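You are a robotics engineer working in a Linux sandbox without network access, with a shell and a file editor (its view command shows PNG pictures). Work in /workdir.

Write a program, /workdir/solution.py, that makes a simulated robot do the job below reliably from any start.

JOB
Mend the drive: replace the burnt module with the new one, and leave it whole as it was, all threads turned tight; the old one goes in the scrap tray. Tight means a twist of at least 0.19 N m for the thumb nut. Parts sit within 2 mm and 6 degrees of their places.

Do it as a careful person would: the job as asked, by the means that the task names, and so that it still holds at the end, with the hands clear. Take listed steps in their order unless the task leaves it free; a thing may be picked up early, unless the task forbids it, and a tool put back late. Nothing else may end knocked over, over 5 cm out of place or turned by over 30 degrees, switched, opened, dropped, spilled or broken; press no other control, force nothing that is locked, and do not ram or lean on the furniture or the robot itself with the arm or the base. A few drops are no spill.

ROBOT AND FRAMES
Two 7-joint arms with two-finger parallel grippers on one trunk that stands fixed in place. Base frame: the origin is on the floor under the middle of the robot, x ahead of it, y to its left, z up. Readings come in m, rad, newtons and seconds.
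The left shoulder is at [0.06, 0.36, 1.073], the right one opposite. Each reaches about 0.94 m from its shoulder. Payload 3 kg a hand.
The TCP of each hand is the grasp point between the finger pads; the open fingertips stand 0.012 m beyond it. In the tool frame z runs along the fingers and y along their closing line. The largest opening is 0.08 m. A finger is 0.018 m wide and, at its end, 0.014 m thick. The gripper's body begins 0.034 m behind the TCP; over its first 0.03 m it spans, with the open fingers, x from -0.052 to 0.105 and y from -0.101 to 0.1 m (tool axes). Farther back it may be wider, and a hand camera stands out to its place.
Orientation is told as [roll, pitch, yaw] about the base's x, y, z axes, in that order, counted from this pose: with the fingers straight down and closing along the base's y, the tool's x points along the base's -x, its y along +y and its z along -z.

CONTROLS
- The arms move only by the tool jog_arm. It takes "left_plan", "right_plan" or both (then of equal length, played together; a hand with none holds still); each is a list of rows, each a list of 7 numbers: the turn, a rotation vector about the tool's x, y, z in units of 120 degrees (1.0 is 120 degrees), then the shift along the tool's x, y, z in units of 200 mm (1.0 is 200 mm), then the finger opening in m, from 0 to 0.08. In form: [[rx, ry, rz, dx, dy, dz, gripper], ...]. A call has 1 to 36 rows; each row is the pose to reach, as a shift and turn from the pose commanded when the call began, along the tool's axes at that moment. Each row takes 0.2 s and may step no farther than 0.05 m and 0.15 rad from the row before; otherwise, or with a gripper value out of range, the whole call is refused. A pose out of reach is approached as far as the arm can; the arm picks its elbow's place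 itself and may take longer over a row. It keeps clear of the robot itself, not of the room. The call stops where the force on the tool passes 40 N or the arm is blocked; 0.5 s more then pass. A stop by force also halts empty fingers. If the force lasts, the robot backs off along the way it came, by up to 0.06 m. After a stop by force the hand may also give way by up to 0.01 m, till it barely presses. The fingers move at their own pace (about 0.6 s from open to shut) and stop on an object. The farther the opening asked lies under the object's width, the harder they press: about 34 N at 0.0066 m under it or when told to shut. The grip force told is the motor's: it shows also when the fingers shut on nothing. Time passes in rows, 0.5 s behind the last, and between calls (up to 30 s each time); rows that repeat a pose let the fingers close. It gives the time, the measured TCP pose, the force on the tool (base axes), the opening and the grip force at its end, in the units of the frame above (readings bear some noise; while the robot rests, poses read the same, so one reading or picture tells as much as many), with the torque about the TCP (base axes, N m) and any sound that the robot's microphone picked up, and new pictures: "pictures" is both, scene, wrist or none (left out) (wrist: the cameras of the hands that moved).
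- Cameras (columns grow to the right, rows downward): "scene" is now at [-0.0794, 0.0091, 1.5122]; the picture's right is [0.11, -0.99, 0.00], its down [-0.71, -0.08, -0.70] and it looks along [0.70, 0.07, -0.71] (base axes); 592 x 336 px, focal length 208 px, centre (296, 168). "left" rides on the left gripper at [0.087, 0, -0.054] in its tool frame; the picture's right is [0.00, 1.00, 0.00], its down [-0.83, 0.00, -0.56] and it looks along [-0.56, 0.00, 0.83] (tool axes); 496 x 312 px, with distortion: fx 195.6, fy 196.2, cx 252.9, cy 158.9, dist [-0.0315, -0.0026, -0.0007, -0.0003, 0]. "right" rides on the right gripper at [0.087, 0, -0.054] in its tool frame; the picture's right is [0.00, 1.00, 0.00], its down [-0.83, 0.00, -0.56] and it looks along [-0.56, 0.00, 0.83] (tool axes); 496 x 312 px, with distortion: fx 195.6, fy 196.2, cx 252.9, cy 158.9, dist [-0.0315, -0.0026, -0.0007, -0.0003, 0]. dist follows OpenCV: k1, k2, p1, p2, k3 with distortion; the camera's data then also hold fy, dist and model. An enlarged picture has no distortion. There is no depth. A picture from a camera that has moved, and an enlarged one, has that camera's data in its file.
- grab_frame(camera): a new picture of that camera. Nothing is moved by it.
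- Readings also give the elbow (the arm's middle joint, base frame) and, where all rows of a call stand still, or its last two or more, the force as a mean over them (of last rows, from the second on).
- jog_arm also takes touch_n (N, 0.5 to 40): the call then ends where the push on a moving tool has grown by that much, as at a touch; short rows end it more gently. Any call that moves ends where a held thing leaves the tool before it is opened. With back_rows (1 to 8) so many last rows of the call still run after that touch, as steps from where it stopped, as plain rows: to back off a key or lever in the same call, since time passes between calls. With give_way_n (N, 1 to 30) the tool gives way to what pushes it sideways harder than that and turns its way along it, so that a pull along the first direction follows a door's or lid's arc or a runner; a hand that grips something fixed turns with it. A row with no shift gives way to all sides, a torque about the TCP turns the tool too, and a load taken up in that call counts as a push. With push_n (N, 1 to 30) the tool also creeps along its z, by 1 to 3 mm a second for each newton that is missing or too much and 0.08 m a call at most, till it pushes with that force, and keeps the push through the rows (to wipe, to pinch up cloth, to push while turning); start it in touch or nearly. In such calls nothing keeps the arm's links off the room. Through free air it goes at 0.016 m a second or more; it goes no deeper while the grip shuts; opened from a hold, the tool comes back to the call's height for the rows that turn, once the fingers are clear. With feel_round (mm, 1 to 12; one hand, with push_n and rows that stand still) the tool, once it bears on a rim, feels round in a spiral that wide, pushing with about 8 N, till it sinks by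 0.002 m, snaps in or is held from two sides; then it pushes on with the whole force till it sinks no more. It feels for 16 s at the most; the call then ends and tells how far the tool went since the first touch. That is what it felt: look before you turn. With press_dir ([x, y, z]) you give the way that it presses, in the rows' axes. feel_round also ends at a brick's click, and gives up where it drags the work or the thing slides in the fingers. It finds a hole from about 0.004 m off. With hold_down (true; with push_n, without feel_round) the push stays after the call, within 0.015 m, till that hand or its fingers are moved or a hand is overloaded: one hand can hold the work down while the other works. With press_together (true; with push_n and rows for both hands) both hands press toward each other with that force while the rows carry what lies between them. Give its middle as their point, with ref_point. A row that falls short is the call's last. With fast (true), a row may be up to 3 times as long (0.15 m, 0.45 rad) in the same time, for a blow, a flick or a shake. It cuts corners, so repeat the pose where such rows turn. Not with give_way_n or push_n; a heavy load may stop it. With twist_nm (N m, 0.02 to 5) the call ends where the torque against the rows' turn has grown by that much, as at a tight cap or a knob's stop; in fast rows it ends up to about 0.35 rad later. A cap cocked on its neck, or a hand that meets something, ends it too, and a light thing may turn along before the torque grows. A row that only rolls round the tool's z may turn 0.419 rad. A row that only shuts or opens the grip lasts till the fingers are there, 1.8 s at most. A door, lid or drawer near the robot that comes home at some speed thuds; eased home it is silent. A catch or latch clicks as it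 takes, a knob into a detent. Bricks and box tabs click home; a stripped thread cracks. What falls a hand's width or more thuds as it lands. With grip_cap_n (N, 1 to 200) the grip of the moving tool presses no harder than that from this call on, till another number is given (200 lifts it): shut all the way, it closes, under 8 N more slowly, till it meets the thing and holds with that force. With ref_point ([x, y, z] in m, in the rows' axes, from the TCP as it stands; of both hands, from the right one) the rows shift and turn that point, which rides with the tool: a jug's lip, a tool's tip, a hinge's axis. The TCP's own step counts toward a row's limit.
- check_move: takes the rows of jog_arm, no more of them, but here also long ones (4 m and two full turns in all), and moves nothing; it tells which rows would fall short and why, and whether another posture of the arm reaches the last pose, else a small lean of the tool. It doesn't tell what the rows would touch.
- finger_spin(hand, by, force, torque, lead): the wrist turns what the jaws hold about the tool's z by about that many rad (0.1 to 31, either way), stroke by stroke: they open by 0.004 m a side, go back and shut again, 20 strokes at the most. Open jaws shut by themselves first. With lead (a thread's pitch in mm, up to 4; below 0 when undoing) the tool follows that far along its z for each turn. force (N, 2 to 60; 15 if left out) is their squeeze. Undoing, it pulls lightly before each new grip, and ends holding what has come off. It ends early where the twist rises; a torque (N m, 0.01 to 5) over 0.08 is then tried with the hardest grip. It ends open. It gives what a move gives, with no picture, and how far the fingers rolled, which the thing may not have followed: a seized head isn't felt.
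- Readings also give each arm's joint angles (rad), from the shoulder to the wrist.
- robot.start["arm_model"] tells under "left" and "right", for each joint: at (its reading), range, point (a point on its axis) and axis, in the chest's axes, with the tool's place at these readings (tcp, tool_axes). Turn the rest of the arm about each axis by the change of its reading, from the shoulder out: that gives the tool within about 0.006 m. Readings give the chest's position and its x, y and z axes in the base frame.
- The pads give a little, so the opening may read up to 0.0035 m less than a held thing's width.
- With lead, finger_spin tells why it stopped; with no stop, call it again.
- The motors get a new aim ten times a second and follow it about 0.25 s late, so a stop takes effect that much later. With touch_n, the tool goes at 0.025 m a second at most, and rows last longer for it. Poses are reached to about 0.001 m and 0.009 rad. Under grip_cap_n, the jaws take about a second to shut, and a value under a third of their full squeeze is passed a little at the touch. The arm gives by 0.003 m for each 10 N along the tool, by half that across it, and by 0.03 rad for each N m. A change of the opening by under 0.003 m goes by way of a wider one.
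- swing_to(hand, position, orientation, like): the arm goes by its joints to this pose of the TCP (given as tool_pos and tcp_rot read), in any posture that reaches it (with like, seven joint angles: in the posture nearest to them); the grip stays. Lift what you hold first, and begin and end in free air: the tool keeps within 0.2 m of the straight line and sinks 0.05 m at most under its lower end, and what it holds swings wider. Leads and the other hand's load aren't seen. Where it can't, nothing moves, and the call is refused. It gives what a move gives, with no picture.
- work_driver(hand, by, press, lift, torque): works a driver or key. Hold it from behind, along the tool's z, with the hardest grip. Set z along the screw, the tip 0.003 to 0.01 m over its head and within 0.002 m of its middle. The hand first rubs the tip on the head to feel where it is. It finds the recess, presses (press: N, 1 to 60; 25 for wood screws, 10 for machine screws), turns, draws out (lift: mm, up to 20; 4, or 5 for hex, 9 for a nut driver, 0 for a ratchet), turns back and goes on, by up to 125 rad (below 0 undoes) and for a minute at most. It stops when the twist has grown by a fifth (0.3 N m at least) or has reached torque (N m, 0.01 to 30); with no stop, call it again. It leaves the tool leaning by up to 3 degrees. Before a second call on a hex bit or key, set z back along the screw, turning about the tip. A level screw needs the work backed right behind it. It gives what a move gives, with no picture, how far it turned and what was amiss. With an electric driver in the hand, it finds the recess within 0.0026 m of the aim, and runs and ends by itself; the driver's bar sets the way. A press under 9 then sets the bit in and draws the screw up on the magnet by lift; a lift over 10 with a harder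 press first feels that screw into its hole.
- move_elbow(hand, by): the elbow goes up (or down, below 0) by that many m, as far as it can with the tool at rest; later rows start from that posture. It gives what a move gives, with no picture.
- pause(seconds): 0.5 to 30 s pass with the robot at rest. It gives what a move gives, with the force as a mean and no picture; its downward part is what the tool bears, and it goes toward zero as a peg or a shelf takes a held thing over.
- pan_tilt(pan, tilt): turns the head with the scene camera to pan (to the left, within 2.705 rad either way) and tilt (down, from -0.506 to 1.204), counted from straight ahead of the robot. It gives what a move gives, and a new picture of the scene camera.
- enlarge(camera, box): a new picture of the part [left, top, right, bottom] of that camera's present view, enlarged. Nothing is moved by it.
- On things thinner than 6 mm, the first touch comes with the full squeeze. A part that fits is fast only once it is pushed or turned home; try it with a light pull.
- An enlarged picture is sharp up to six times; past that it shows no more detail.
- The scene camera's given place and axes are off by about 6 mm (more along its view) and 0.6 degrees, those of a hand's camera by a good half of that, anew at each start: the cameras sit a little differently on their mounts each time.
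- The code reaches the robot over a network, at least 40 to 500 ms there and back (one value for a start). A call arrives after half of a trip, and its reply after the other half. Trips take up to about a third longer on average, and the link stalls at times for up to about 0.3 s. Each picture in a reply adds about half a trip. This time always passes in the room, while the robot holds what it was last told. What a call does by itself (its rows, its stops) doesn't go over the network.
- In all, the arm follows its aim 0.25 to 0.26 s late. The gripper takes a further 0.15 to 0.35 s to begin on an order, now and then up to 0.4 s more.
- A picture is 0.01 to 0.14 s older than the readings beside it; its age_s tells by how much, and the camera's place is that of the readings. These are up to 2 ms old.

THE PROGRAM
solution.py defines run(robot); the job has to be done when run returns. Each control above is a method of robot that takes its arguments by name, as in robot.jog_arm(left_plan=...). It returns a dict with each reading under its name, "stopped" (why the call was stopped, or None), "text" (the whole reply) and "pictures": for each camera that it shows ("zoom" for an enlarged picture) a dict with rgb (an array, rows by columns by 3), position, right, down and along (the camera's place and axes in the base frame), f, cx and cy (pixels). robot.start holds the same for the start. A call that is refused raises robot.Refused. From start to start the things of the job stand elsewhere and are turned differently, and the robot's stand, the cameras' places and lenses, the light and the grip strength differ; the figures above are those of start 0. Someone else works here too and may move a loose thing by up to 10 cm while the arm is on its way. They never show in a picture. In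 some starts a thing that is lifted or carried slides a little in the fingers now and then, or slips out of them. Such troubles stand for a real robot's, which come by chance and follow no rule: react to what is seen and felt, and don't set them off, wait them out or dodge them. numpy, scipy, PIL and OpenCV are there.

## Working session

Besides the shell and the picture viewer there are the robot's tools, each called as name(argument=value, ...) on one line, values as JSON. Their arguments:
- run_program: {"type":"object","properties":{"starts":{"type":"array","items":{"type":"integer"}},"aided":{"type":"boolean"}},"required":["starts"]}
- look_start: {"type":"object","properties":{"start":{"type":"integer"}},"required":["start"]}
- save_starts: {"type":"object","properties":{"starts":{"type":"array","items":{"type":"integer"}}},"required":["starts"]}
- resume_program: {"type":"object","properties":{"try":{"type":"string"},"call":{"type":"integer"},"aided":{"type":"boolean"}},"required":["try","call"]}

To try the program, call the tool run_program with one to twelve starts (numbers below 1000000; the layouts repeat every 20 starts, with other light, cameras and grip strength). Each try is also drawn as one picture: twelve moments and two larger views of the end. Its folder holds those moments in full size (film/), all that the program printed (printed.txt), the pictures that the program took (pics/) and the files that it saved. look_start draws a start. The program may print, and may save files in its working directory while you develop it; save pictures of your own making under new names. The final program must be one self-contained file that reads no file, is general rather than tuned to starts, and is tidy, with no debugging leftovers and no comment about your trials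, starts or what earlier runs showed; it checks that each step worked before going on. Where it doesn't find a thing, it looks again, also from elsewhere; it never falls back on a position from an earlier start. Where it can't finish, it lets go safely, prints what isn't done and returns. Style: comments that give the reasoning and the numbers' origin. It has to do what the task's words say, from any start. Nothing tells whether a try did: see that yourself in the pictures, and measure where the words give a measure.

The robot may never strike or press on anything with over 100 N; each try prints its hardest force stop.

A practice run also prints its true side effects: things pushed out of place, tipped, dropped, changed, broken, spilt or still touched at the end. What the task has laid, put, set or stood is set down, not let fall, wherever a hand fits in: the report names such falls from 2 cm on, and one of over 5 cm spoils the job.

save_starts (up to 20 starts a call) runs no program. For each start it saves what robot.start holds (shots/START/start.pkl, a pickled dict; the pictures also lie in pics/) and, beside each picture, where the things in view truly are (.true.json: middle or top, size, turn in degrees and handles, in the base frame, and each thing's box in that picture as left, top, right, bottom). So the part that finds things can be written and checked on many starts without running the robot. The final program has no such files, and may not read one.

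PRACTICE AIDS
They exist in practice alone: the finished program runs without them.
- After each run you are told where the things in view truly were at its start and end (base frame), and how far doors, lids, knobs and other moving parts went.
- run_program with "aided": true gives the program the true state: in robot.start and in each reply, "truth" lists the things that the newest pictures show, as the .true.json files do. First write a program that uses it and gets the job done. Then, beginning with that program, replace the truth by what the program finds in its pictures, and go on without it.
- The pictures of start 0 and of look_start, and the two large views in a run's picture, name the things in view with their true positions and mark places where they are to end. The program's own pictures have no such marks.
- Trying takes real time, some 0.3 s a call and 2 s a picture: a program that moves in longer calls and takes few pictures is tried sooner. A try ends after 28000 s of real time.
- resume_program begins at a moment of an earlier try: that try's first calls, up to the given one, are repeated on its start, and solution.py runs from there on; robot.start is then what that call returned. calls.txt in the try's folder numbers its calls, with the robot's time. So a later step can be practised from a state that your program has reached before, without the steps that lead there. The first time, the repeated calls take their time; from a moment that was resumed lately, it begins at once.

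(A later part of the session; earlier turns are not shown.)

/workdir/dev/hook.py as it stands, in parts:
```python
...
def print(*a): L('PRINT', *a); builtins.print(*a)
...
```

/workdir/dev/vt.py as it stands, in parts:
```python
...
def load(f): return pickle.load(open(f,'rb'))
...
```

```bash
cd /workdir; cat lg.sh; ./lg.sh 035_start7 205 290 | cut -c1-210
```

```text
#!/bin/bash
# lg.sh RUN FROM TO : compact log between two call numbers
awk -v a=${2:-0} -v b=${3:-99999} '{n=substr($2,2)+0; if(n>=a && n<=b) print}' runs/$1/log.txt | grep -v -e "> travel" -e "> spot" -e "> inspect" -e "> nut_h" -e "> release" -e "< spot True" | sed -E 's/ +/ /g; s/ cpu [0-9.]+//; s/STOP stopped in row ([0-9]+) \(left hand\): the force on the tool chan/TOUCH\1/; s/\[ /[/g; s/ \]/]/g; s/^ //' | cut -c1-190
388.6 #205 jog n2 rz-0.00 d [0.6 0.6 1.4] g0.0 {'touch_n': 6} -> [624.8 228.2 778.2] j7 -0.07 gap 38.5 F [0.1, 0.6, 1.3] Tz 0.0 
390.3 #206 jog n1 rz0.00 d [0. 0. 0.] g49.5 -> [625.4 228.9 776.9] j7 -0.07 gap 49.9 F [-0.1, -0.4, 0.1] Tz 0.01 
391.6 #207 jog n4 rz-0.00 d [2. -0.8 -33.5] g49.5 -> [615.9 236.9 807.5] j7 -0.12 gap 49.9 F [-0.8, -0.1, -0.5] Tz -0.02 
393.4 #208 jog n6 rz-0.00 d [-51.9 -0.1 -62.6] g80.0 -> [639.2 215.9 882.6] j7 -0.15 gap 79.9 F [-0.1, -0.4, -0.2] Tz 0.03 
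393.4 #208 > check_seated new module
393.4 #209 match m071_209_drive 0.66 n1126 e15.4 (638.4 216.7 740.0 y-131.9 t0.0) ERR [0.4 -0.3 0.] y0.1 tilt 0
393.4 #209 match m072_209_new_module 0.76 n220 e8.3 (638.4 217.0 760.0 y-131.6 t0.0) ERR [-0.6 0. 0.] y0.4 tilt 0
393.4 #209 > fit heat sink
393.4 #209 > pick heat sink
397.8 #210 jog n15 rz-1.56 d [-91. -127.5 69.2] g80.0 -> [621.4 60.3 815.1] j7 1.57 gap 79.9 F [-0.6, 0.6, -0.4] Tz 0.0 
397.8 #211 match m073_211_heat_sink 0.50 n446 e6.3 (621.0 60.1 740.0 y-132.1 t0.0) ERR [-0. 0.1 0.] y-0.1 tilt 0
397.8 #211 > take heat sink
399.7 #212 jog n2 rz-0.00 d [0.6 -0.4 22.] g64.0 -> [621.6 59.5 794.3] j7 1.58 gap 63.7 F [-0.2, -0.3, -0.1] Tz 0.0 
400.6 #213 jog n2 rz-0.00 d [0. 0.8 11.3] g64.0 -> [621.5 59.5 782.2] j7 1.58 gap 63.7 F [-0.5, -0.1, -0.8] Tz -0.01 
401.4 #214 jog n1 rz-0.00 d [-0.1 0.7 -0.8] g64.0 -> [620.5 59.4 782.5] j7 1.58 gap 63.7 F [0.2, 0.1, 0.0] Tz 0.01 
402.1 #215 jog n1 rz-0.00 d [-0.8 0.1 -0.5] g64.0 -> [620.5 60.6 782.2] j7 1.58 gap 63.7 F [0.1, -0.3, -0.1] Tz -0.01 
403.9 #216 jog n6 rz-0.00 d [0.1 -0.7 22.2] g64.0 {'touch_n': 10} -> [622.3 60.7 761.1] j7 1.61 gap 63.7 F [0.1, -0.2, 0.0] Tz -0.01 
404.6 #217 jog n1 rz0.01 d [1.4 0.5 1.1] g64.0 -> [621.1 59.9 759.8] j7 1.61 gap 63.7 F [0.3, 0.2, 0.1] Tz 0.01 
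406.3 #218 jog n1 rz0.00 d [0. 0. 0.] g0.0 -> [621.2 59.7 759.1] j7 1.60 gap 49.6 F [-0.8, -0.2, -1.3] Tz 0.0 
406.3 #218 > lift
407.6 #219 jog n4 rz-0.00 d [0. -0.1 -17.] g0.0 {'touch_n': 8} -> [620.4 59.6 775.5] j7 1.59 gap 49.2 F [-1.2, -0.4, -0.8] Tz -0.01 
407.6 #220 match m074_220_heat_sink 0.54 n380 e6.6 (620.1 59.2 744.3 y-132.2 t0.8) ERR [-0.8 -0.6 1.3] y-0.2 tilt 0
407.6 #220 < held True heat sink tool off grip [-0.2 -0.1 -11.] [-0. -0.6 -0.] ERR [-0.8 -0.6 1.3] y-0.2 tilt 0
410.8 #221 jog n11 rz-0.01 d [-128. 91.7 -106.1] g0.0 -> [638.8 218.5 880.9] j7 1.28 gap 49.2 F [0.3, 0.3, -0.2] Tz 0.01 
410.8 #221 > line_up
410.8 #222 match m075_222_heat_sink 0.58 n422 e7.8 (639.1 218.8 848.3 y-132.0 t0.8) ERR [0. -0.3 -0.7] y-0.0 tilt 1
410.8 #222 < held True heat sink tool off grip [0.5 0.1 -12.7] [0.1 0.1 -0.1] ERR [0. -0.3 -0.7] y-0.0 tilt 1
410.8 #223 match m076_223_drive 0.63 n795 e12.1 (638.1 216.6 740.0 y-131.9 t0.0) ERR [0.1 -0.4 0.] y0.1 tilt 0
412.9 #224 jog n2 rz-0.00 d [1.7 -0.5 10.5] g0.0 -> [638.9 215.7 871.1] j7 1.28 gap 49.2 F [0.0, -0.7, 0.4] Tz 0.0 
413.6 #225 jog n1 rz-0.00 d [0.3 1.3 0.9] g0.0 -> [637.4 216.8 870.2] j7 1.28 gap 49.2 F [0.1, -0.9, -1.7] Tz 0.0 
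413.6 #225 !! TROUBLE the heat sink has slid in the fingers
413.6 #225 PRINT Trying again, as the heat sink has slid in the fingers.
413.6 #225 > recover
413.6 #225 > lift
414.8 #226 jog n3 rz0.00 d [0.1 -0.1 -13.1] g0.0 {'touch_n': 8} -> [636.7 216.5 883.] j7 1.27 gap 49.2 F [-0.2, 0.1, 0.3] Tz 0.01 
414.8 #226 > park
417.3 #227 jog n9 rz-0.00 d [115.2 -105.4 93.4] g0.0 -> [639.3 60. 791.3] j7 1.57 gap 49.2 F [-0.3, -0.5, -1.8] Tz 0.0 
417.3 #228 match m077_228_heat_sink 0.56 n419 e7.3 (639.4 60.3 758.3 y-131.6 t0.3) ERR [-0.6 0.4 -0.7] y-0.6 tilt 0
417.3 #228 < held True heat sink tool off grip [0.5 0.1 -12.8] [0.2 0.1 -0.1] ERR [-0.6 0.4 -0.7] y-0.6 tilt 0
417.3 #228 > set_down
420.8 #229 jog n12 rz-0.00 d [-0.2 -0.6 22.3] g0.0 {'touch_n': 5} -> [640.2 59. 772.4] j7 1.58 gap 49.2 F [0.7, 0.4, -1.0] Tz -0.01 TOUCH12ged by as muc 
422.2 #230 jog n1 rz0.00 d [0. 0. 0.] g60.2 -> [640.2 59. 772.4] j7 1.58 gap 59.8 F [-0.5, 0.3, 0.1] Tz 0.03 
423.6 #231 jog n4 rz-0.00 d [0. 0. -30.] g60.2 -> [640.4 58.6 802.2] j7 1.57 gap 59.8 F [-0.4, 0.9, -0.6] Tz 0.0 
423.6 #231 > fit heat sink
423.6 #231 > pick heat sink
425.1 #232 jog n2 rz0.00 d [-0.7 0.4 -11.8] g80.0 -> [640.3 58.7 812.7] j7 1.56 gap 79.9 F [-0.2, 1.0, 0.6] Tz 0.01 
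425.1 #233 match m078_233_heat_sink 0.51 n429 e6.4 (640.1 59.1 740.0 y-131.5 t0.0) ERR [-0.9 0.1 0.] y-0.5 tilt 0
425.1 #233 > take heat sink
426.9 #234 jog n2 rz0.00 d [-0.2 0.4 19.6] g64.0 -> [640. 58.2 793.6] j7 1.57 gap 64.0 F [0.1, -0.3, -0.4] Tz 0.01 
428.0 #235 jog n2 rz0.00 d [-0.8 0.5 10.6] g64.0 -> [639.8 59.8 783.6] j7 1.57 gap 64.0 F [-0.1, -0.3, 0.1] Tz 0.0 
428.8 #236 jog n1 rz-0.00 d [0.3 -0.7 0.6] g64.0 -> [639.8 59.1 782.5] j7 1.58 gap 64.0 F [-0.5, -1.1, 0.3] Tz 0.01 
429.5 #237 jog n1 rz0.00 d [-0.2 -0.2 -0.5] g64.0 -> [640.2 59.3 783.7] j7 1.57 gap 64.0 F [0.4, -0.1, -0.1] Tz -0.02 
431.3 #238 jog n6 rz0.00 d [0.2 -0. 23.7] g64.0 {'touch_n': 10} -> [640.9 60. 759.2] j7 1.57 gap 64.0 F [0.3, 0.1, -0.8] Tz -0.02 
432.0 #239 jog n1 rz-0.00 d [1.2 0. -0.8] g64.0 -> [640.1 59.3 759.4] j7 1.58 gap 64.0 F [0.6, 0.6, 0.0] Tz 0.03 
433.6 #240 jog n1 rz0.00 d [0. 0. 0.] g0.0 -> [640.6 58.9 760.4] j7 1.58 gap 49.3 F [-0.8, 0.3, 5.1] Tz -0.06 
433.6 #240 > lift
435.0 #241 jog n4 rz0.00 d [-0. 0. -17.] g0.0 {'touch_n': 8} -> [639.2 59.3 777.4] j7 1.57 gap 49.3 F [0.2, 0.2, -1.2] Tz 0.03 
435.0 #242 match m079_242_heat_sink 0.59 n420 e8.0 (639.1 59.5 756.5 y-131.5 t0.3) ERR [-0.9 -0.5 -0.5] y-0.5 tilt 0
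435.0 #242 < held True heat sink tool off grip [0.4 -0. -0.6] [0. -0.3 -0.] ERR [-0.9 -0.5 -0.5] y-0.5 tilt 0
438.2 #243 jog n11 rz0.01 d [-117. 104.8 -93.1] g0.0 -> [641.5 216.8 870.8] j7 1.27 gap 49.3 F [0.3, 0.5, -0.7] Tz 0.0 
438.2 #243 > line_up
438.2 #244 match m080_244_heat_sink 0.61 n385 e8.0 (641.6 217.3 850.1 y-132.0 t0.4) ERR [-0.3 0.2 0.1] y-0.0 tilt 0
438.2 #244 < held True heat sink tool off grip [0.6 -0. -0.8] [0. -0.1 -0.] ERR [-0.3 0.2 0.1] y-0.0 tilt 0
438.2 #245 match m081_245_drive 0.65 n829 e12.9 (638.1 217.0 740.0 y-131.9 t0.0) ERR [0.1 -0. 0.] y0.1 tilt 0
440.3 #246 jog n2 rz-0.00 d [2.2 2.6 12.3] g0.0 -> [636.9 216.6 858.5] j7 1.28 gap 49.3 F [-0.2, 0.7, -0.6] Tz 0.01 
441.1 #247 jog n1 rz-0.00 d [-0.5 -0.6 0.2] g0.0 -> [636.5 215.8 858.] j7 1.29 gap 49.3 F [-0.4, -0.2, -0.9] Tz 0.0 
441.8 #248 jog n1 rz-0.00 d [-1.4 -0.4 -0.3] g0.0 -> [638.5 216.2 858.4] j7 1.27 gap 49.3 F [1.0, 0.2, -1.2] Tz 0.02 
443.8 #249 jog n7 rz-0.00 d [0.2 0.8 9.1] g0.0 {'touch_n': 10} -> [637.4 217. 849.8] j7 1.29 gap 49.3 F [2.0, -0.2, -0.9] Tz -0.07 
447.1 #250 jog n14 rz0.00 d [0.4 -0.3 55.] g0.0 {'touch_n': 12} -> [638.2 216.9 794.5] j7 1.35 gap 49.3 F [1.2, -0.2, -1.2] Tz -0.04 
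448.1 #251 jog n2 rz0.01 d [0.6 0.1 1.2] g0.0 {'touch_n': 6} -> [637.5 216.9 794.2] j7 1.33 gap 49.3 F [2.7, 0.1, 0.4] Tz 0.07 
449.2 #252 jog n1 rz0.00 d [0. 0. 0.] g60.3 -> [636.4 216.7 793.1] j7 1.34 gap 60.9 F [-0.2, 1.1, -0.2] Tz 0.01 
450.6 #253 jog n4 rz0.00 d [-0.9 -0.7 -31.1] g60.3 -> [639.3 215.8 822.8] j7 1.31 gap 60.9 F [0.3, -0.2, 0.1] Tz 0.0 
451.9 #254 jog n4 rz0.00 d [-0.1 1.7 -60.] g80.0 -> [637.9 217.4 885.] j7 1.26 gap 79.3 F [0.7, -0.5, -0.4] Tz 0.02 
451.9 #254 > check_seated heat sink
451.9 #255 match m082_255_drive 0.56 n1142 e12.1 (638.3 216.8 740.0 y-131.9 t0.0) ERR [0.3 -0.2 0.] y0.1 tilt 0
451.9 #255 match m083_255_heat_sink 0.44 n405 e4.8 (635.9 218.0 774.0 y-128.2 t0.0) ERR [-2.1 1. 0.] y3.8 tilt 0
451.9 #255 !! TROUBLE the heat sink sits 2.7 mm off its place
451.9 #255 PRINT Trying again, as the heat sink sits 2.7 mm off its place.
451.9 #255 > recover
453.7 #256 jog n1 rz0.00 d [0. 0. 0.] g80.0 -> [638. 217.2 884.8] j7 1.26 gap 79.3 F [0.4, -1.1, -0.6] Tz -0.04 
455.1 #257 jog n4 rz0.00 d [0. 0. -30.] g80.0 -> [637.3 219.2 913.8] j7 1.23 gap 79.3 F [-0.6, -1.1, -1.1] Tz 0.0 
455.1 #257 > fit heat sink
455.1 #257 > pick heat sink
456.0 #258 jog n2 rz-0.07 d [1.8 0.3 31.] g80.0 -> [635.8 218.4 883.6] j7 1.31 gap 79.3 F [-1.1, 0.1, -0.3] Tz -0.01 
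456.0 #259 match m084_259_drive 0.56 n1120 e12.1 (638.2 217.3 740.0 y-131.9 t0.0) ERR [0.2 0.3 0.] y0.1 tilt 0
456.0 #259 match m085_259_heat_sink 0.55 n408 e7.1 (637.2 216.6 774.0 y-132.1 t0.0) ERR [-0.8 -0.4 0.] y-0.1 tilt 0
456.0 #259 > take heat sink
458.2 #260 jog n3 rz0.07 d [0.8 -2.3 56.7] g64.0 -> [637.7 216.6 827.2] j7 1.31 gap 63.6 F [-0.3, 0.6, 0.1] Tz 0.01 
459.3 #261 jog n2 rz0.00 d [0.4 0.3 10.2] g64.0 -> [636.5 215.9 816.8] j7 1.32 gap 63.6 F [0.3, 0.3, -0.3] Tz -0.01 
460.1 #262 jog n1 rz-0.00 d [-0.9 -0.1 -0.2] g64.0 -> [637.6 215.8 817.] j7 1.32 gap 63.6 F [0.1, 0.0, -0.6] Tz -0.01 
460.8 #263 jog n1 rz-0.00 d [-0.3 0.8 0.] g64.0 -> [637.3 216.8 816.9] j7 1.32 gap 63.6 F [-0.5, 0.1, -1.0] Tz 0.0 
462.6 #264 jog n6 rz0.01 d [0.3 -0.1 22.9] g64.0 {'touch_n': 10} -> [636.6 215.3 793.1] j7 1.33 gap 63.6 F [-0.6, 0.3, 0.0] Tz -0.01 
463.3 #265 jog n1 rz-0.00 d [-1.3 0.4 -0.9] g64.0 -> [637.8 215.9 794.6] j7 1.33 gap 63.6 F [0.3, -0.6, -0.9] Tz 0.0 
464.1 #266 jog n1 rz-0.00 d [-0.1 0.9 0.6] g64.0 -> [637.8 217.1 794.6] j7 1.33 gap 63.6 F [0.1, 0.6, -0.5] Tz -0.01 
464.8 #267 jog n1 rz0.00 d [0.8 0.1 0.6] g64.0 -> [636.8 217.1 793.5] j7 1.33 gap 63.6 F [-0.1, -0.6, 0.5] Tz 0.0 
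466.5 #268 jog n1 rz0.00 d [0. 0. 0.] g0.0 -> [637.2 216.8 793.4] j7 1.33 gap 49.6 F [0.4, 0.3, -0.2] Tz 0.0 
466.5 #268 > lift
470.2 #269 jog n16 rz0.00 d [0.4 0.5 -77.4] g0.0 {'touch_n': 8} -> [636.1 217.6 869.8] j7 1.26 gap 49.6 F [0.5, 0.1, -2.2] Tz 0.05 
470.2 #270 match m086_270_heat_sink 0.60 n414 e8.2 (636.1 218.2 849.7 y-131.9 t0.3) ERR [-0.8 0.2 -0.3] y0.1 tilt 0
470.2 #270 < held True heat sink tool off grip [0.5 -0.1 0.2] [-0.2 0.1 -0.2] ERR [-0.8 0.2 -0.3] y0.1 tilt 0
471.6 #271 jog n2 rz-0.00 d [-0.7 -2.1 0.2] g0.0 -> [637.1 216.4 870.] j7 1.27 gap 49.6 F [0.7, 0.3, -0.6] Tz 0.03 
471.6 #271 > line_up
471.6 #272 match m087_272_heat_sink 0.61 n383 e8.1 (637.7 216.8 849.9 y-132.0 t0.4) ERR [-0.3 -0.2 -0.1] y0.0 tilt 1
471.6 #272 < held True heat sink tool off grip [0.7 -0.1 0.] [-0.3 0.2 -0.2] ERR [-0.3 -0.2 -0.1] y0.0 tilt 1
471.6 #273 match m088_273_drive 0.64 n798 e12.3 (638.0 217.0 740.0 y-131.9 t0.0) ERR [-0. -0. 0.] y0.1 tilt 0
473.7 #274 jog n2 rz-0.00 d [-0.4 -0.1 12.4] g0.0 -> [638. 215.8 858.7] j7 1.28 gap 49.6 F [-0.1, 0.6, -0.8] Tz 0.03 
474.5 #275 jog n1 rz-0.00 d [-0.3 0.8 1.2] g0.0 -> [638.1 216.8 857.4] j7 1.28 gap 49.6 F [0.1, -0.7, -0.9] Tz 0.0 
476.2 #276 jog n6 rz-0.00 d [0.4 0.1 8.9] g0.0 {'touch_n': 10} -> [638.1 216.7 848.3] j7 1.30 gap 49.6 F [-0.3, -0.1, -0.4] Tz 0.01 
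479.6 #277 jog n14 rz0.00 d [0.4 0.1 54.3] g0.0 {'touch_n': 12} -> [637.8 216.4 793.8] j7 1.34 gap 49.6 F [0.1, -0.6, -1.3] Tz -0.01 
480.5 #278 jog n2 rz-0.00 d [0. 0.3 1.3] g0.0 {'touch_n': 6} -> [637.3 217. 793.4] j7 1.33 gap 49.6 F [-0.4, 0.2, 3.2] Tz -0.03 
481.7 #279 jog n1 rz0.00 d [0. 0. 0.] g60.6 -> [636.7 217.3 792.2] j7 1.33 gap 60.7 F [-0.4, -0.3, -0.3] Tz -0.01 
483.0 #280 jog n4 rz0.00 d [-0. -0.4 -31.2] g60.6 -> [636.2 217.6 824.5] j7 1.31 gap 60.7 F [-0.8, -0.3, -0.4] Tz 0.03 
484.2 #281 jog n3 rz0.00 d [-0.5 -1.2 -58.3] g80.0 -> [640.2 216.4 881.9] j7 1.26 gap 79.6 F [0.5, 0.3, -0.2] Tz 0.04 
484.2 #281 > check_seated heat sink
484.2 #282 match m089_282_drive 0.57 n1084 e12.2 (637.7 217.4 740.0 y-131.9 t0.0) ERR [-0.3 0.4 0.] y0.1 tilt 0
484.2 #282 match m090_282_heat_sink 0.55 n425 e7.2 (636.9 217.0 774.0 y-132.0 t0.0) ERR [-1.1 -1. 0.] y-0.0 tilt 0
484.2 #282 > fit fan
484.2 #282 > pick fan
487.2 #283 jog n7 rz0.00 d [-93.7 -117.3 76.4] g80.0 -> [787.7 209.5 804.9] j7 1.21 gap 79.6 F [0.8, -0.1, 0.6] Tz -0.02 
487.2 #284 match m091_284_fan 0.73 n387 e10.3 (788.2 207.9 740.0 y-132.0 t0.0) ERR [-0.8 -0.1 0.5] y0.0 tilt 0
487.2 #284 > take fan
489.0 #285 jog n2 rz0.00 d [0.8 -1.9 20.9] g64.0 -> [788.7 207.2 784.8] j7 1.22 gap 63.5 F [0.4, 0.5, -1.0] Tz -0.02 
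489.9 #286 jog n2 rz0.01 d [-0.1 0.9 10.8] g64.0 -> [789. 207.4 774.9] j7 1.21 gap 63.5 F [0.4, 0.8, -0.6] Tz 0.04 
490.6 #287 jog n1 rz-0.00 d [0.2 1. 0.9] g64.0 -> [787.8 208. 774.] j7 1.21 gap 63.5 F [-0.3, -0.4, -0.1] Tz -0.03 
492.2 #288 jog n5 rz0.00 d [-0.3 -0.3 19.5] g64.0 {'touch_n': 10} -> [788.1 207.4 753.5] j7 1.21 gap 63.5 F [-1.0, -0.1, 0.2] Tz 0.03 
492.9 #289 jog n1 rz0.00 d [-0.4 0.3 -1.] g64.0 -> [788.4 209. 754.4] j7 1.21 gap 63.5 F [-0.2, -0.2, 0.2] Tz 0.0 
493.8 #290 jog n1 rz0.00 d [1. -0.5 -0.1] g64.0 -> [788.4 207. 755.8] j7 1.21 gap 63.5 F [-0.1, -0.3, -0.1] Tz 0.02 
```

```bash
cd /workdir; grep -n -E "TROUBLE|confirm|loose" runs/033_start9/log.txt | cut -c1-200 | head -20; ls runs/033_start9 | tr '\n' ' ' | cut -c1-1500; ls runs/033_start9/film
```

```text
100: 144.6 #52       !! TROUBLE the first nut slipped out of the fingers
128: 151.9 #57         > confirm first nut
136: 173.2 #63         < confirm True (649.5 -88.2 751.1 y51.3 t82.6) ERR [ 0.9  0.3 -0.9] y5.3 tilt 82
137: 173.2 #63       > loose_grip first nut
138: 173.2 #63         !! TROUBLE there is no room for the fingers round the first nut
151: 187.4 #67       > loose_grip first nut
152: 187.4 #67         !! TROUBLE there is no room for the fingers round the first nut
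165: 191.2 #71       > loose_grip first nut
166: 191.2 #71         !! TROUBLE there is no room for the fingers round the first nut
179: 195.0 #75       > loose_grip first nut
180: 195.0 #75         !! TROUBLE there is no room for the fingers round the first nut
193: 198.7 #79       > loose_grip first nut
194: 198.7 #79         !! TROUBLE there is no room for the fingers round the first nut
207: 202.5 #83       > loose_grip first nut
208: 202.5 #83         !! TROUBLE there is no room for the fingers round the first nut
221: 206.3 #87       > loose_grip first nut
222: 206.3 #87         !! TROUBLE there is no room for the fingers round the first nut
242:    self.take(thing, *self.loose_grip(thing))
247:  File "solution.py", line 1315, in loose_grip
calls.txt cases.pkl film film.png log.txt m005_6_drive.jpg m006_6_drive.jpg m010_6_scrap_tray.jpg m011_6_scrap_tray.jpg m012_6_scrap_tray.jpg m013_6_scrap_tray.jpg m014_6_spares_plate.jpg m016_6_spares_plate.jpg m018_6_new_module.jpg m021_6_new_module.jpg m022_6_new_module.jpg m024_12_drive.jpg m025_12_drive.jpg m026_12_drive.jpg m027_12_scrap_tray.jpg m028_12_scrap_tray.jpg m029_15_drive.jpg m030_15_first_nut.jpg m031_51_first_nut.jpg m032_56_drive.jpg m033_56_scrap_tray.jpg m034_56_first_nut.jpg m036_56_first_nut.jpg m037_56_first_nut.jpg m038_56_first_nut.jpg m041_57_first_nut.jpg m042_57_first_nut.jpg m043_57_first_nut.jpg m044_57_first_nut.jpg m045_63_first_nut.jpg m046_67_first_nut.jpg m047_71_first_nut.jpg m048_75_first_nut.jpg m049_79_first_nut.jpg m050_83_first_nut.jpg m051_87_first_nut.jpg pics printed.txt solution.py state_12.pkl 
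00_0s.png
01_35s.png
02_49s.png
03_62s.png
04_77s.png
05_92s.png
06_114s.png
07_128s.png
08_146s.png
09_168s.png
10_191s.png
11_207s.png
```

View /workdir/runs/033_start9/film.png

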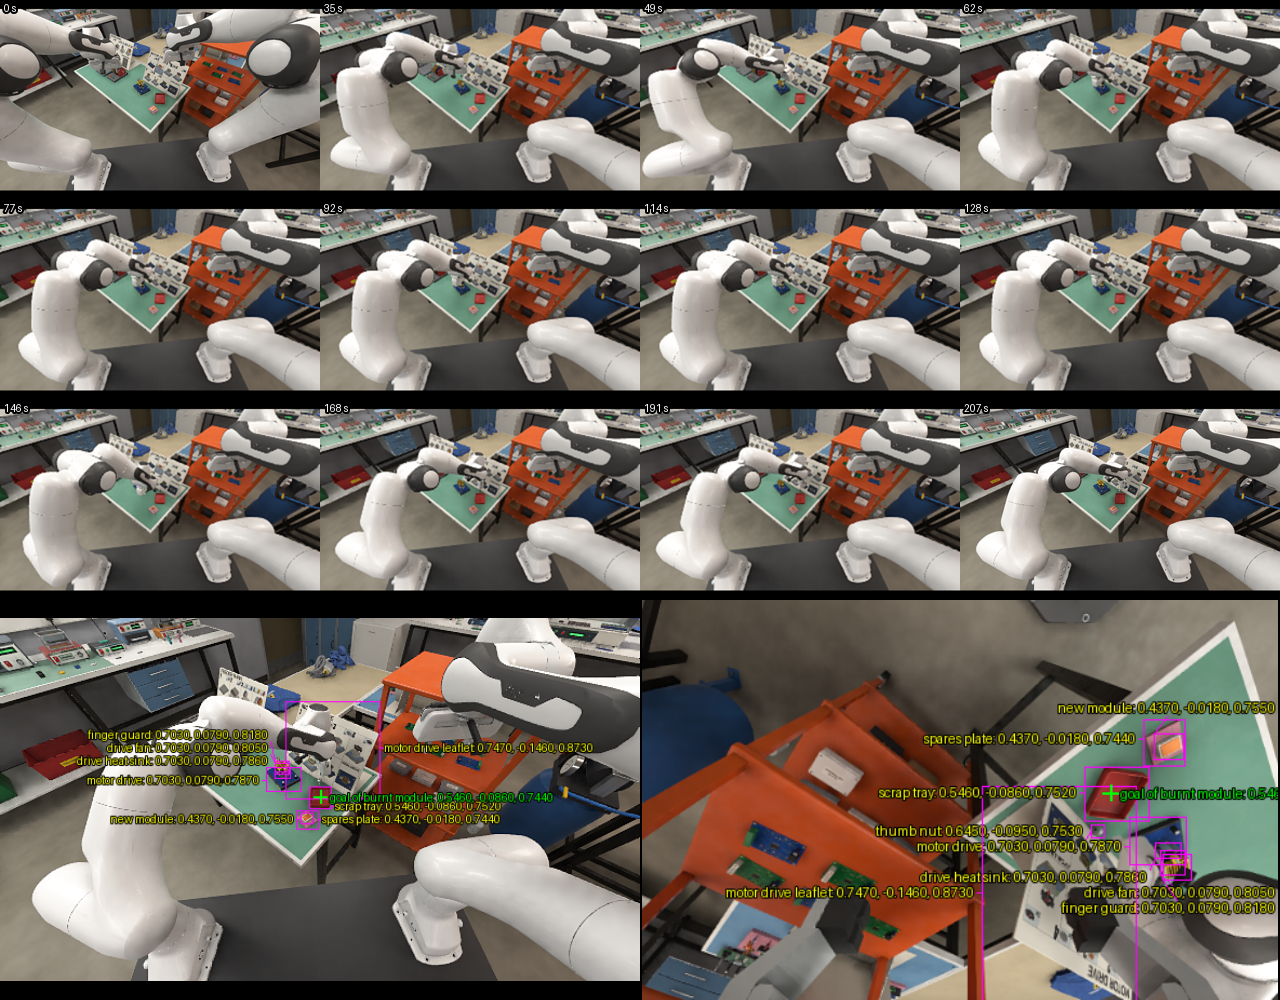

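```bash
cd /workdir; cat src/c_eye.py | head -80; python - <<'E'
import pickle,numpy as np,cv2
s=pickle.load(open('runs/033_start9/state_12.pkl','rb'))
im=np.dstack([s['mat']*80+s['top']*40,s['mat']*120+s['top']*40,np.clip(s['strangers']/0.27*255,0,255)+s['top']*0]).astype(np.uint8)
c=((np.array([0.649,-0.088])-[0.1,-0.6])/0.002).astype(int)
cv2.circle(im,tuple(map(int,c)),6,(255,255,255),1)
im=cv2.resize(im[150:600,100:480],None,fx=1.4,fy=1.4)
a=cv2.imread('runs/033_start9/m045_63_first_nut.jpg'); a=cv2.resize(a,None,fx=1200/a.shape[1],fy=1200/a.shape[1])
out=np.zeros((im.shape[0]+a.shape[0],1200,3),np.uint8); out[:a.shape[0]]=a; out[a.shape[0]:,:im.shape[1]]=im
import glob
p=sorted(glob.glob('runs/033_start9/pics/*left.png')); print(p)
b=cv2.imread(p[-1]); b=cv2.resize(b,None,fx=1.3,fy=1.3); out[a.shape[0]:a.shape[0]+b.shape[0],550:550+b.shape[1]]=b
cv2.imwrite('v/t.png',out)
E
```

```text
# ---------------------------------------------------------------- pictures

MAT_RGB = np.array([115, 170, 140])  # the mat in even light; it is the white balance's reference
FAINT_EDGE = 0.03  # an edge this strong counts half; the cameras' grain stays well under it

# Hue (degrees), saturation and value ranges in a balanced picture.
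COLOURS = {
    "green": ((105, 185), (0.12, 0.5), (0.2, 9)),
    "yellow": ((36, 68), (0.4, 1), (0.25, 9)),
    "blue": ((200, 255), (0.3, 1), (0.15, 9)),
    "red": ((-15, 13), (0.45, 1), (0.25, 9)),
    "copper": ((13, 36), (0.45, 1), (0.42, 9)),
    "pink": ((-40, 15), (0.08, 0.42), (0.5, 9)),
    "pale": ((0, 360), (0, 0.17), (0.3, 9)),
    "dark": ((0, 360), (0, 1), (0, 0.38)),
}


def sample(image, pixels, how=cv2.INTER_LINEAR):
    """The image's values at a table (rows x columns x 2) of pixel places; 0 outside."""
    return cv2.remap(image, np.float32(pixels), None, how)


def hull_mask(size, outlines):
    """A picture of the given (width, height) that is 1 within the hull of each set of pixels."""
    mask = np.zeros(size[::-1], np.uint8)
    for pixels in outlines:
        cv2.fillConvexPoly(mask, cv2.convexHull(np.int32(np.round(pixels))), 1)
    return mask


class Camera:
    """A camera's geometry; mount is the true camera's pose in the told camera's frame."""

    def __init__(self, picture, mount):
        axes = np.column_stack([picture["right"], picture["down"], picture["along"]])
        self.told = frame(picture["position"], Rotation.from_matrix(axes).as_matrix())
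        self.mount = mount
        self.focal = np.array([picture["f"], picture.get("fy", picture["f"])])
        self.centre = np.array([picture["cx"], picture["cy"]]) - 0.5  # told from the picture's corner
        self.dist = picture.get("dist", np.zeros(5))
        self.size = np.array(picture["rgb"].shape[1::-1])

    @property
    def pose(self):
        return self.told @ self.mount

    @property
    def eye(self):
        return self.pose[:3, 3]

    def project(self, points):
        local = carry(inv(self.pose), points)
        depth = np.maximum(local[..., 2], 0.01)
        x, y = local[..., 0] / depth, local[..., 1] / depth
        k1, k2, p1, p2, _ = self.dist
        r2 = np.minimum(x * x + y * y, 3.5)  # the lens's formula folds back beyond the picture
        radial = 1 + k1 * r2 + k2 * r2 * r2
        bent = np.stack([x * radial + 2 * p1 * x * y + p2 * (r2 + 2 * x * x),
                         y * radial + 2 * p2 * x * y + p1 * (r2 + 2 * y * y)], -1)
        return self.centre + self.focal * bent

    def scale(self, points):
        """Pixels per m at these points."""
        return self.focal[0] / np.maximum(carry(inv(self.pose), points)[..., 2], 0.01)

    def normals(self, points, tangents):
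        along = self.project(points + tangents * 1e-4) - self.project(points)
        return along[:, ::-1] * (1, -1) / (length(along)[:, None] + 1e-12)


class View(Camera):
    """A picture with its camera."""

    def __init__(self, picture, mount, balance=1.0):
        super().__init__(picture, mount)
        self.rgb = np.float32(picture["rgb"] * balance / 255)
        self.hsv = cv2.cvtColor(cv2.GaussianBlur(self.rgb, (0, 0), 0.7), cv2.COLOR_RGB2HSV)
        self.hand = []  # (shape, pose) of the fingers and of what they hold
        self.others = []  # the same for all else that may stand in the way
['runs/033_start9/pics/000_left.png', 'runs/033_start9/pics/003_left.png', 'runs/033_start9/pics/004_left.png', 'runs/033_start9/pics/007_left.png', 'runs/033_start9/pics/073_left.png']
```

View /workdir/v/t.png

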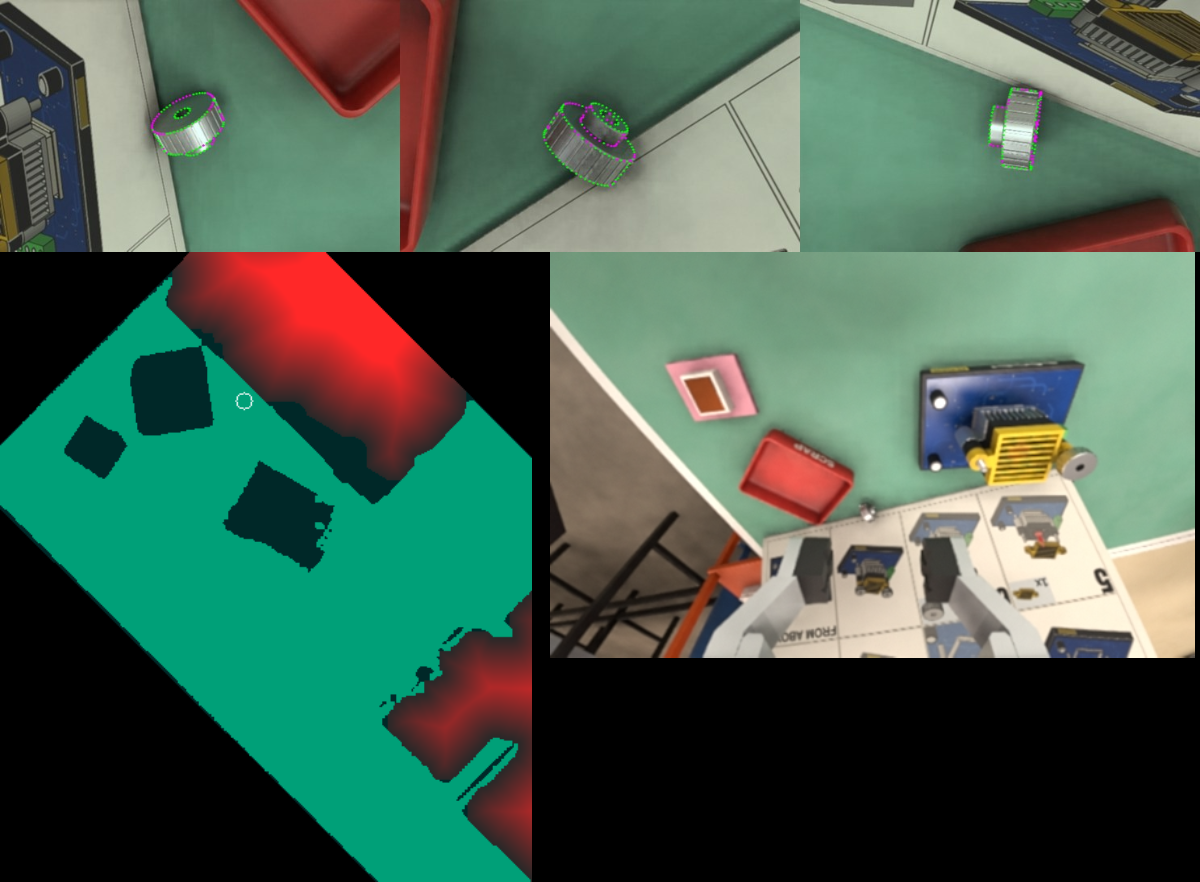

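```bash
cd /workdir; sed -n 80,230p src/c_eye.py; cat dev/vt.py; cat dev/inject.py; cat ed.py
```

```text
        self.others = []  # the same for all else that may stand in the way
        # The structure tensor tells how strong an edge of any given direction is. The root
        # lifts the faint edges on the black parts.
        smooth = cv2.GaussianBlur(np.sqrt(self.rgb / self.rgb.mean() + 0.02), (0, 0), 0.7)
        gx, gy = (cv2.Scharr(smooth, cv2.CV_32F, *way) / 32 for way in ((1, 0), (0, 1)))
        self.tensor = np.dstack([(gx * gx - gy * gy).sum(2), (2 * gx * gy).sum(2)])

    def coloured(self, *names):
        """A picture that is 1 where one of these colours is."""
        hue, saturation, value = np.moveaxis(self.hsv, 2, 0)
        found = np.zeros(hue.shape, bool)
        for (h0, h1), (s0, s1), (v0, v1) in (COLOURS[name] for name in names):
            found |= (((hue - h0) % 360 <= h1 - h0) & (s0 <= saturation) & (saturation <= s1)
                      & (v0 <= value) & (value <= v1))
        return np.float32(found)

    def shows(self, points, bodies=()):
        pixels = self.project(points)
        seen = ((pixels > 3) & (pixels < self.size - 4)).all(-1)
        for shape, pose in [*bodies, *self.hand, *self.others]:
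            seen[seen] = ~shape.hides(pose, points[seen], self.eye)
        return seen

    def edges(self, bodies):
        """The points of the bodies' edges that the picture should show, their directions and their weights.

        Points that fall together in the picture share one weight, or a face seen edge-on would count most.
        """
        parts = [shape.outline(pose, self.eye) for shape, pose in bodies]
        points, tangents = (np.vstack(part) for part in zip(*parts))
        seen = self.shows(points, bodies)
        cells = self.project(points[seen]) // max(1.5, 1.5 * MM * self.scale(points.mean(0)))
        _, cell, crowd = np.unique(cells @ (1, 10000), return_inverse=True, return_counts=True)
        return points[seen], tangents[seen], 1 / crowd[cell]

    def nearest_edges(self, points, normals, slack):
        """For each point: pixels along its normal to the likeliest edge, and how well that fits (0 to 1)."""
        sigma = np.maximum(slack * self.scale(points), 0.7)[:, None]
        steps = spread(min(2.5 * sigma.max() + 1, 40), 0.5)
        across = sample(self.tensor, self.project(points)[:, None] + steps[:, None] * normals[:, None])
        nx, ny = normals.T[..., None]
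        energy = np.maximum(across[..., 0] * (nx * nx - ny * ny) + across[..., 1] * 2 * nx * ny, 0)
        before, here, after = energy[:, :-4], energy[:, 2:-2], energy[:, 4:]
        peak = (here > energy[:, 1:-3]) & (here >= energy[:, 3:-1])
        between = (after - before) / (2 * (2 * here - before - after) + 1e-12)
        offset = steps[2:-2] + np.clip(between, -0.5, 0.5)
        fit = peak * here / (here + FAINT_EDGE ** 2) * np.exp(-0.5 * (offset / sigma) ** 2)
        best = np.arange(len(points)), fit.argmax(1)
        return offset[best], fit[best]

    def edge_maps(self, blur):
        """For eight directions of the normal: how near each pixel is to such an edge."""
        maps = []
        for angle in np.arange(8) * np.pi / 4:
            energy = np.maximum(self.tensor @ np.float32([np.cos(angle), np.sin(angle)]) - 0.5 * length(self.tensor), 0)
            near = cv2.dilate(energy / (energy + FAINT_EDGE ** 2), np.ones((2 * int(blur / 2) + 1,) * 2))
            near = cv2.GaussianBlur(near, (0, 0), blur / 2)
            maps.append(near - 0.5 * cv2.blur(near, (int(8 * blur) + 3,) * 2))  # clutter counts less
        return np.pad(maps, ((0, 0), (1, 1), (1, 1)))


# ---------------------------------------------------------------- fitting shapes to pictures

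Fit = namedtuple("Fit", "share count pose")  # the share of so many edge points that the pictures bear out
NO_FIT = Fit(0.0, 1e9, np.eye(4))


def evidence(fit):
    """How far a fit stands out from chance, which bears out a fifth of any edges."""
    return (fit.share - 0.2) * np.sqrt(fit.count)


def placed(parts, pose):
    return [(shape, pose @ where) for shape, where in parts]


def scan(views, parts, poses, shifts, step, keep):
    """Try each pose at each shift, step apart. Returns the best few poses that differ from each other."""
    charts = [view.edge_maps(max(1.0, 0.6 * step * view.scale(poses[0][:3, 3]))) for view in views]
    tries = []
    for pose in poses:
        scores, count = np.zeros(len(shifts)), 0.0
        for view, maps in zip(views, charts):
            points, tangents, weights = view.edges(placed(parts, pose))
            if len(points) >= 20:
                some = np.linspace(0, len(points) - 1, min(len(points), 60 + 100 // len(views))).astype(int)
                nx, ny = view.normals(points[some], tangents[some]).T
                way = np.round(np.arctan2(ny, nx) * 8 / np.pi).astype(int) % 8
                pixels = np.clip(view.project(points[some] + shifts[:, None]) + 1.5, 0, view.size + 1).astype(int)
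                scores += np.average(maps[way, pixels[..., 1], pixels[..., 0]], 1, weights[some]) * weights.sum()
                count += weights.sum()
        if count:
            tries += [((scores[k] - 0.1 * count) / np.sqrt(count), pose, shifts[k]) for k in np.argsort(-scores)[:8]]
    best = []
    for _, pose, shift in sorted(tries, key=lambda entry: -entry[0]):
        if all(np.any(np.array(apart(frame(shift) @ pose, other)) > (1.5 * step, 12 * DEG)) for other in best):
            best.append(frame(shift) @ pose)
            if len(best) == keep:
                break
    return best


def twist_rows(points, pulls, about):
    """How far small turns and shifts of the frame about move the points along the pulls."""
    return np.hstack([np.cross(points - about[:3, 3], pulls) @ about[:3, :3], pulls @ about[:3, :3]])


def nudged(pose, twist):
    return pose @ frame(twist[3:]) @ turn(twist[:3])


def refine(views, parts, pose, freedom, axes=None, slack=1.5 * MM, mount_freedom=np.zeros(6)):
    """Slide the parts, (shape, place in pose) each, onto the pictures' edges by Gauss-Newton steps.

    freedom is the expected error of pose: three turns and three shifts, in the given axes or else the
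    base's. With mount_freedom the camera's mount is fitted too. Edges are first sought within slack, in
    the end within 0.3 mm.
    """
    about = frame(pose[:3, 3], None if axes is None else axes[:3, :3])
    place = inv(about) @ pose
    prior = np.concatenate([freedom, mount_freedom])
    total = np.zeros(12)
    for slack in np.geomspace(slack, 0.3 * MM, 2 + int(2 * np.log(slack / (0.3 * MM)))):
        edges = [(view, *view.edges(placed(parts, about @ place))) for view in views]
        edges = [(view, carry(inv(about), points), tangents @ about[:3, :3], weights)
                 for view, points, tangents, weights in edges if len(points) >= 20]
        if not edges:
            return NO_FIT
        for _ in range(3):
            rows, offsets, fits = [], [], []
            for view, points, tangents, weights in edges:
                points = carry(about, points)
                pixels, scale = view.project(points), view.scale(points)
                normals = view.normals(points, tangents @ about[:3, :3].T)
                offset, fit = view.nearest_edges(points, normals, slack)
                pulls = np.stack([((view.project(points + 1e-5 * axis) - pixels) * normals).sum(1)
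                                  for axis in np.eye(3)], 1) / (1e-5 * scale[:, None])
                rows.append(np.hstack([twist_rows(points, pulls, about), -twist_rows(points, pulls, view.pose)]))
                offsets.append(offset / scale)
                fits.append(fit * weights)
            rows, offsets, fits = np.vstack(rows) * prior, np.concatenate(offsets), np.concatenate(fits)
            weighted = rows.T * fits / (1.5 * slack) ** 2
            step = np.linalg.solve(weighted @ rows + np.eye(12), weighted @ offsets - total)
            total += step
            about = nudged(about, (step * prior)[:6])
            for view in views:
                view.mount = nudged(view.mount, (step * prior)[6:])
    count = sum(weights.sum() for *_, weights in edges)
    return Fit(fits.sum() / (count + 10), count, about @ place)


import pickle,numpy as np,cv2,glob,time,sys,json
exec(''.join(open(f).read() for f in sorted(glob.glob('/workdir/src/*.py'))))
def load(f): return pickle.load(open(f,'rb'))
def tpose(T,name,i=0):
    t=[t for t in T if t['name']==name and 'centre' in t][i]
    return standing((t['centre'][0],t['centre'][1],t['foot_top_z'][0]),np.radians(t['yaw']))
def draw(view,bodies,sc=2):
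    im=cv2.resize(np.uint8(np.clip(view.rgb*255,0,255))[:,:,::-1],None,fx=sc,fy=sc,interpolation=cv2.INTER_CUBIC)
    P,T,_=view.edges(bodies)
    if len(P)<2: return im
    o,f=view.nearest_edges(P,view.normals(P,T),0.3*MM)
    for (u,v),w in zip((view.project(P)+0.5)*sc-0.5,f):
        cv2.circle(im,(int(u*16),int(v*16)),14 if sc>1 else 8,(0,255,0) if w>0.4 else (255,0,255),-1,cv2.LINE_AA,4)
    return im
def sheet(ims,cols,out='/workdir/v/a.png'):
    h=max(i.shape[0] for i in ims); w=max(i.shape[1] for i in ims)
    ims=[cv2.copyMakeBorder(i,0,h-i.shape[0],0,w-i.shape[1],0) for i in ims]
    ims=ims+[ims[0]*0]*(-len(ims)%cols)
    cv2.imwrite(out,np.vstack([np.hstack(ims[i:i+cols]) for i in range(0,len(ims),cols)]))
def whole():
    return [(drive_shape(),frame()),(module_shape(),frame((0,0,.020))),(sink_shape(),frame((0,0,.034))),(fan_shape(),frame((0,0,.058))),(guard_shape(),frame((0,0,.073))),(nut_shape(),frame((.036,0,.083))),(nut_shape(),frame((-.036,0,.083)))]
class Fake: pass
def pic(run,n):
    calls=[int(l.split()[0]) for l in open(f'/workdir/runs/{run}/calls.txt') if 'enlarge' in l or 'grab_frame' in l]
    fs=[f for f in sorted(glob.glob(f'/workdir/runs/{run}/pics/*.json'),key=lambda f:int(f.split('/')[-1].split('_')[0])) if '/000_' not in f]
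    f=fs[calls.index(n)-len(calls)]; p=json.load(open(f)); p['rgb']=cv2.imread(f[:-4]+'png')[:,:,::-1]; return p
def things_of(job): return [job.drive,job.tray,job.plate,*job.parts]
def set_things(job,L):
    for t,(c,local,lost) in zip(things_of(job),L): t.carrier,t.local,t.lost=None if c is None else job.hand if c=='hand' else things_of(job)[c],local,lost
def restore(run,n):
    s=load(f'/workdir/runs/{run}/state_{n}.pkl'); r=Fake(); r.start=load('/workdir/shots/0/start.pkl'); job=Job(r); job.lens=s['lens']
    job.mount,job.balance,job.offsets=s['mount'],s['balance'],s['offsets']; mean=np.mean(job.offsets,0); job.offset=frame(mean[:3,3],Rotation.from_matrix(mean[:3,:3]).as_matrix())
    job.bench.mat,job.bench.top,job.bench.strangers=s['mat'],s['top'],s['strangers']; set_things(job,s['things']); return job
def P(pose): return '(%.1f %.1f %.1f y%.1f t%.1f)'%(*(pose[:3,3]*1e3),yaw_of(pose)/DEG,tilt_of(pose)/DEG)
def cases(run):
    fh=open(f'/workdir/runs/{run}/cases.pkl','rb')
    while True:
        try: yield pickle.load(fh)
        except EOFError: return
def case_job(run,c):
    r=Fake(); r.start=load('/workdir/shots/0/start.pkl'); job=Job(r); set_things(job,c['things']); job.hand.pose=c['hand']; job.balance=c['balance']
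    views=[]
    for call,meta,mount,nh,hp,sol in c['views']:
        p=pic(run,call); v=View(dict(meta,rgb=p['rgb']),mount,c['balance'])
        if nh:
            s=Shape(); s.solids=sol; v.hand=[(s,hp)]
            if nh>1: v.hand.append((job.held.shape,job.held.pose))
        views.append(v)
    return job,views,things_of(job)[c['thing']]


# ---- practice only: let go of the load now and then, and put beliefs off as if things had been moved
_PLANS = [dict(drop={'first nut': (0.5, 1), 'second nut': (0.3, 2), 'fan': (0.3, 1)}, move=['new module', 'scrap tray']),
          dict(drop={'finger guard': (0.3, 2), 'heat sink': (0.3, 2)}, move=['first nut', 'fan'])]
_rng = None; _drops = {}; _plan = None
def _init(self):
    global _rng, _plan
    if _rng is None:
        _rng = np.random.default_rng(int(abs(self.lens['position'][1]) * 1e4) + 1); _plan = _PLANS[_rng.integers(len(_PLANS))]; L('PLAN', _plan)
_go = Scene.go
def _go2(self, *path, **options):
    _init(self); t = self.held; D = _plan['drop']
    if t and t.name in D and _drops.get(t.name, 0) < D[t.name][1] and apart(self.hand.pose, path[-1])[0] > 0.008 and _rng.random() < D[t.name][0]:
        _drops[t.name] = _drops.get(t.name, 0) + 1
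        poses = self.hand.way(path, 0.005, 0.05); k = _rng.integers(len(poses) // 3, len(poses))
        self.hand.move(*poses[k % 4:k + 1:4], step=0.03)
        L('INJECT drop', t.name, _p(t.pose)); self.hand.grip(self.hand.gap + 0.004); self.hand.move(raised(self.hand.pose, 0.012), step=0.004); self.hand.gap = 0.0
        self.check_load()
    return _go(self, *path, **options)
Scene.go = _go2
def _shift(self, t):
    _init(self)
    if t.name in _plan['move'] and t.carrier is None and not t.lost:
        _plan['move'].remove(t.name); a = _rng.uniform(0, 6.28); d = _rng.uniform(0.03, 0.1)
        t.put(frame((d * np.cos(a), d * np.sin(a), 0)) @ t.pose @ turn(UP * _rng.uniform(-0.3, 0.3))); L('INJECT move', t.name, round(d, 3), _p(t.pose))
_pick = Job.pick
def _pick2(self, thing, *a):
    _shift(self, thing); _pick(self, thing, *a)
    if thing is self.burnt: _shift(self, self.tray)
    if thing.name == 'fan' and a: _shift(self, self.drive)
Job.pick = _pick2
def sub(f,a,b,n=1):
    f='/workdir/src/'+f if '/' not in f else f
    s=open(f).read(); assert s.count(a)>=1,(f,a); assert n==0 or s.count(a)==1,('many',f,a); open(f,'w').write(s.replace(a,b))
```

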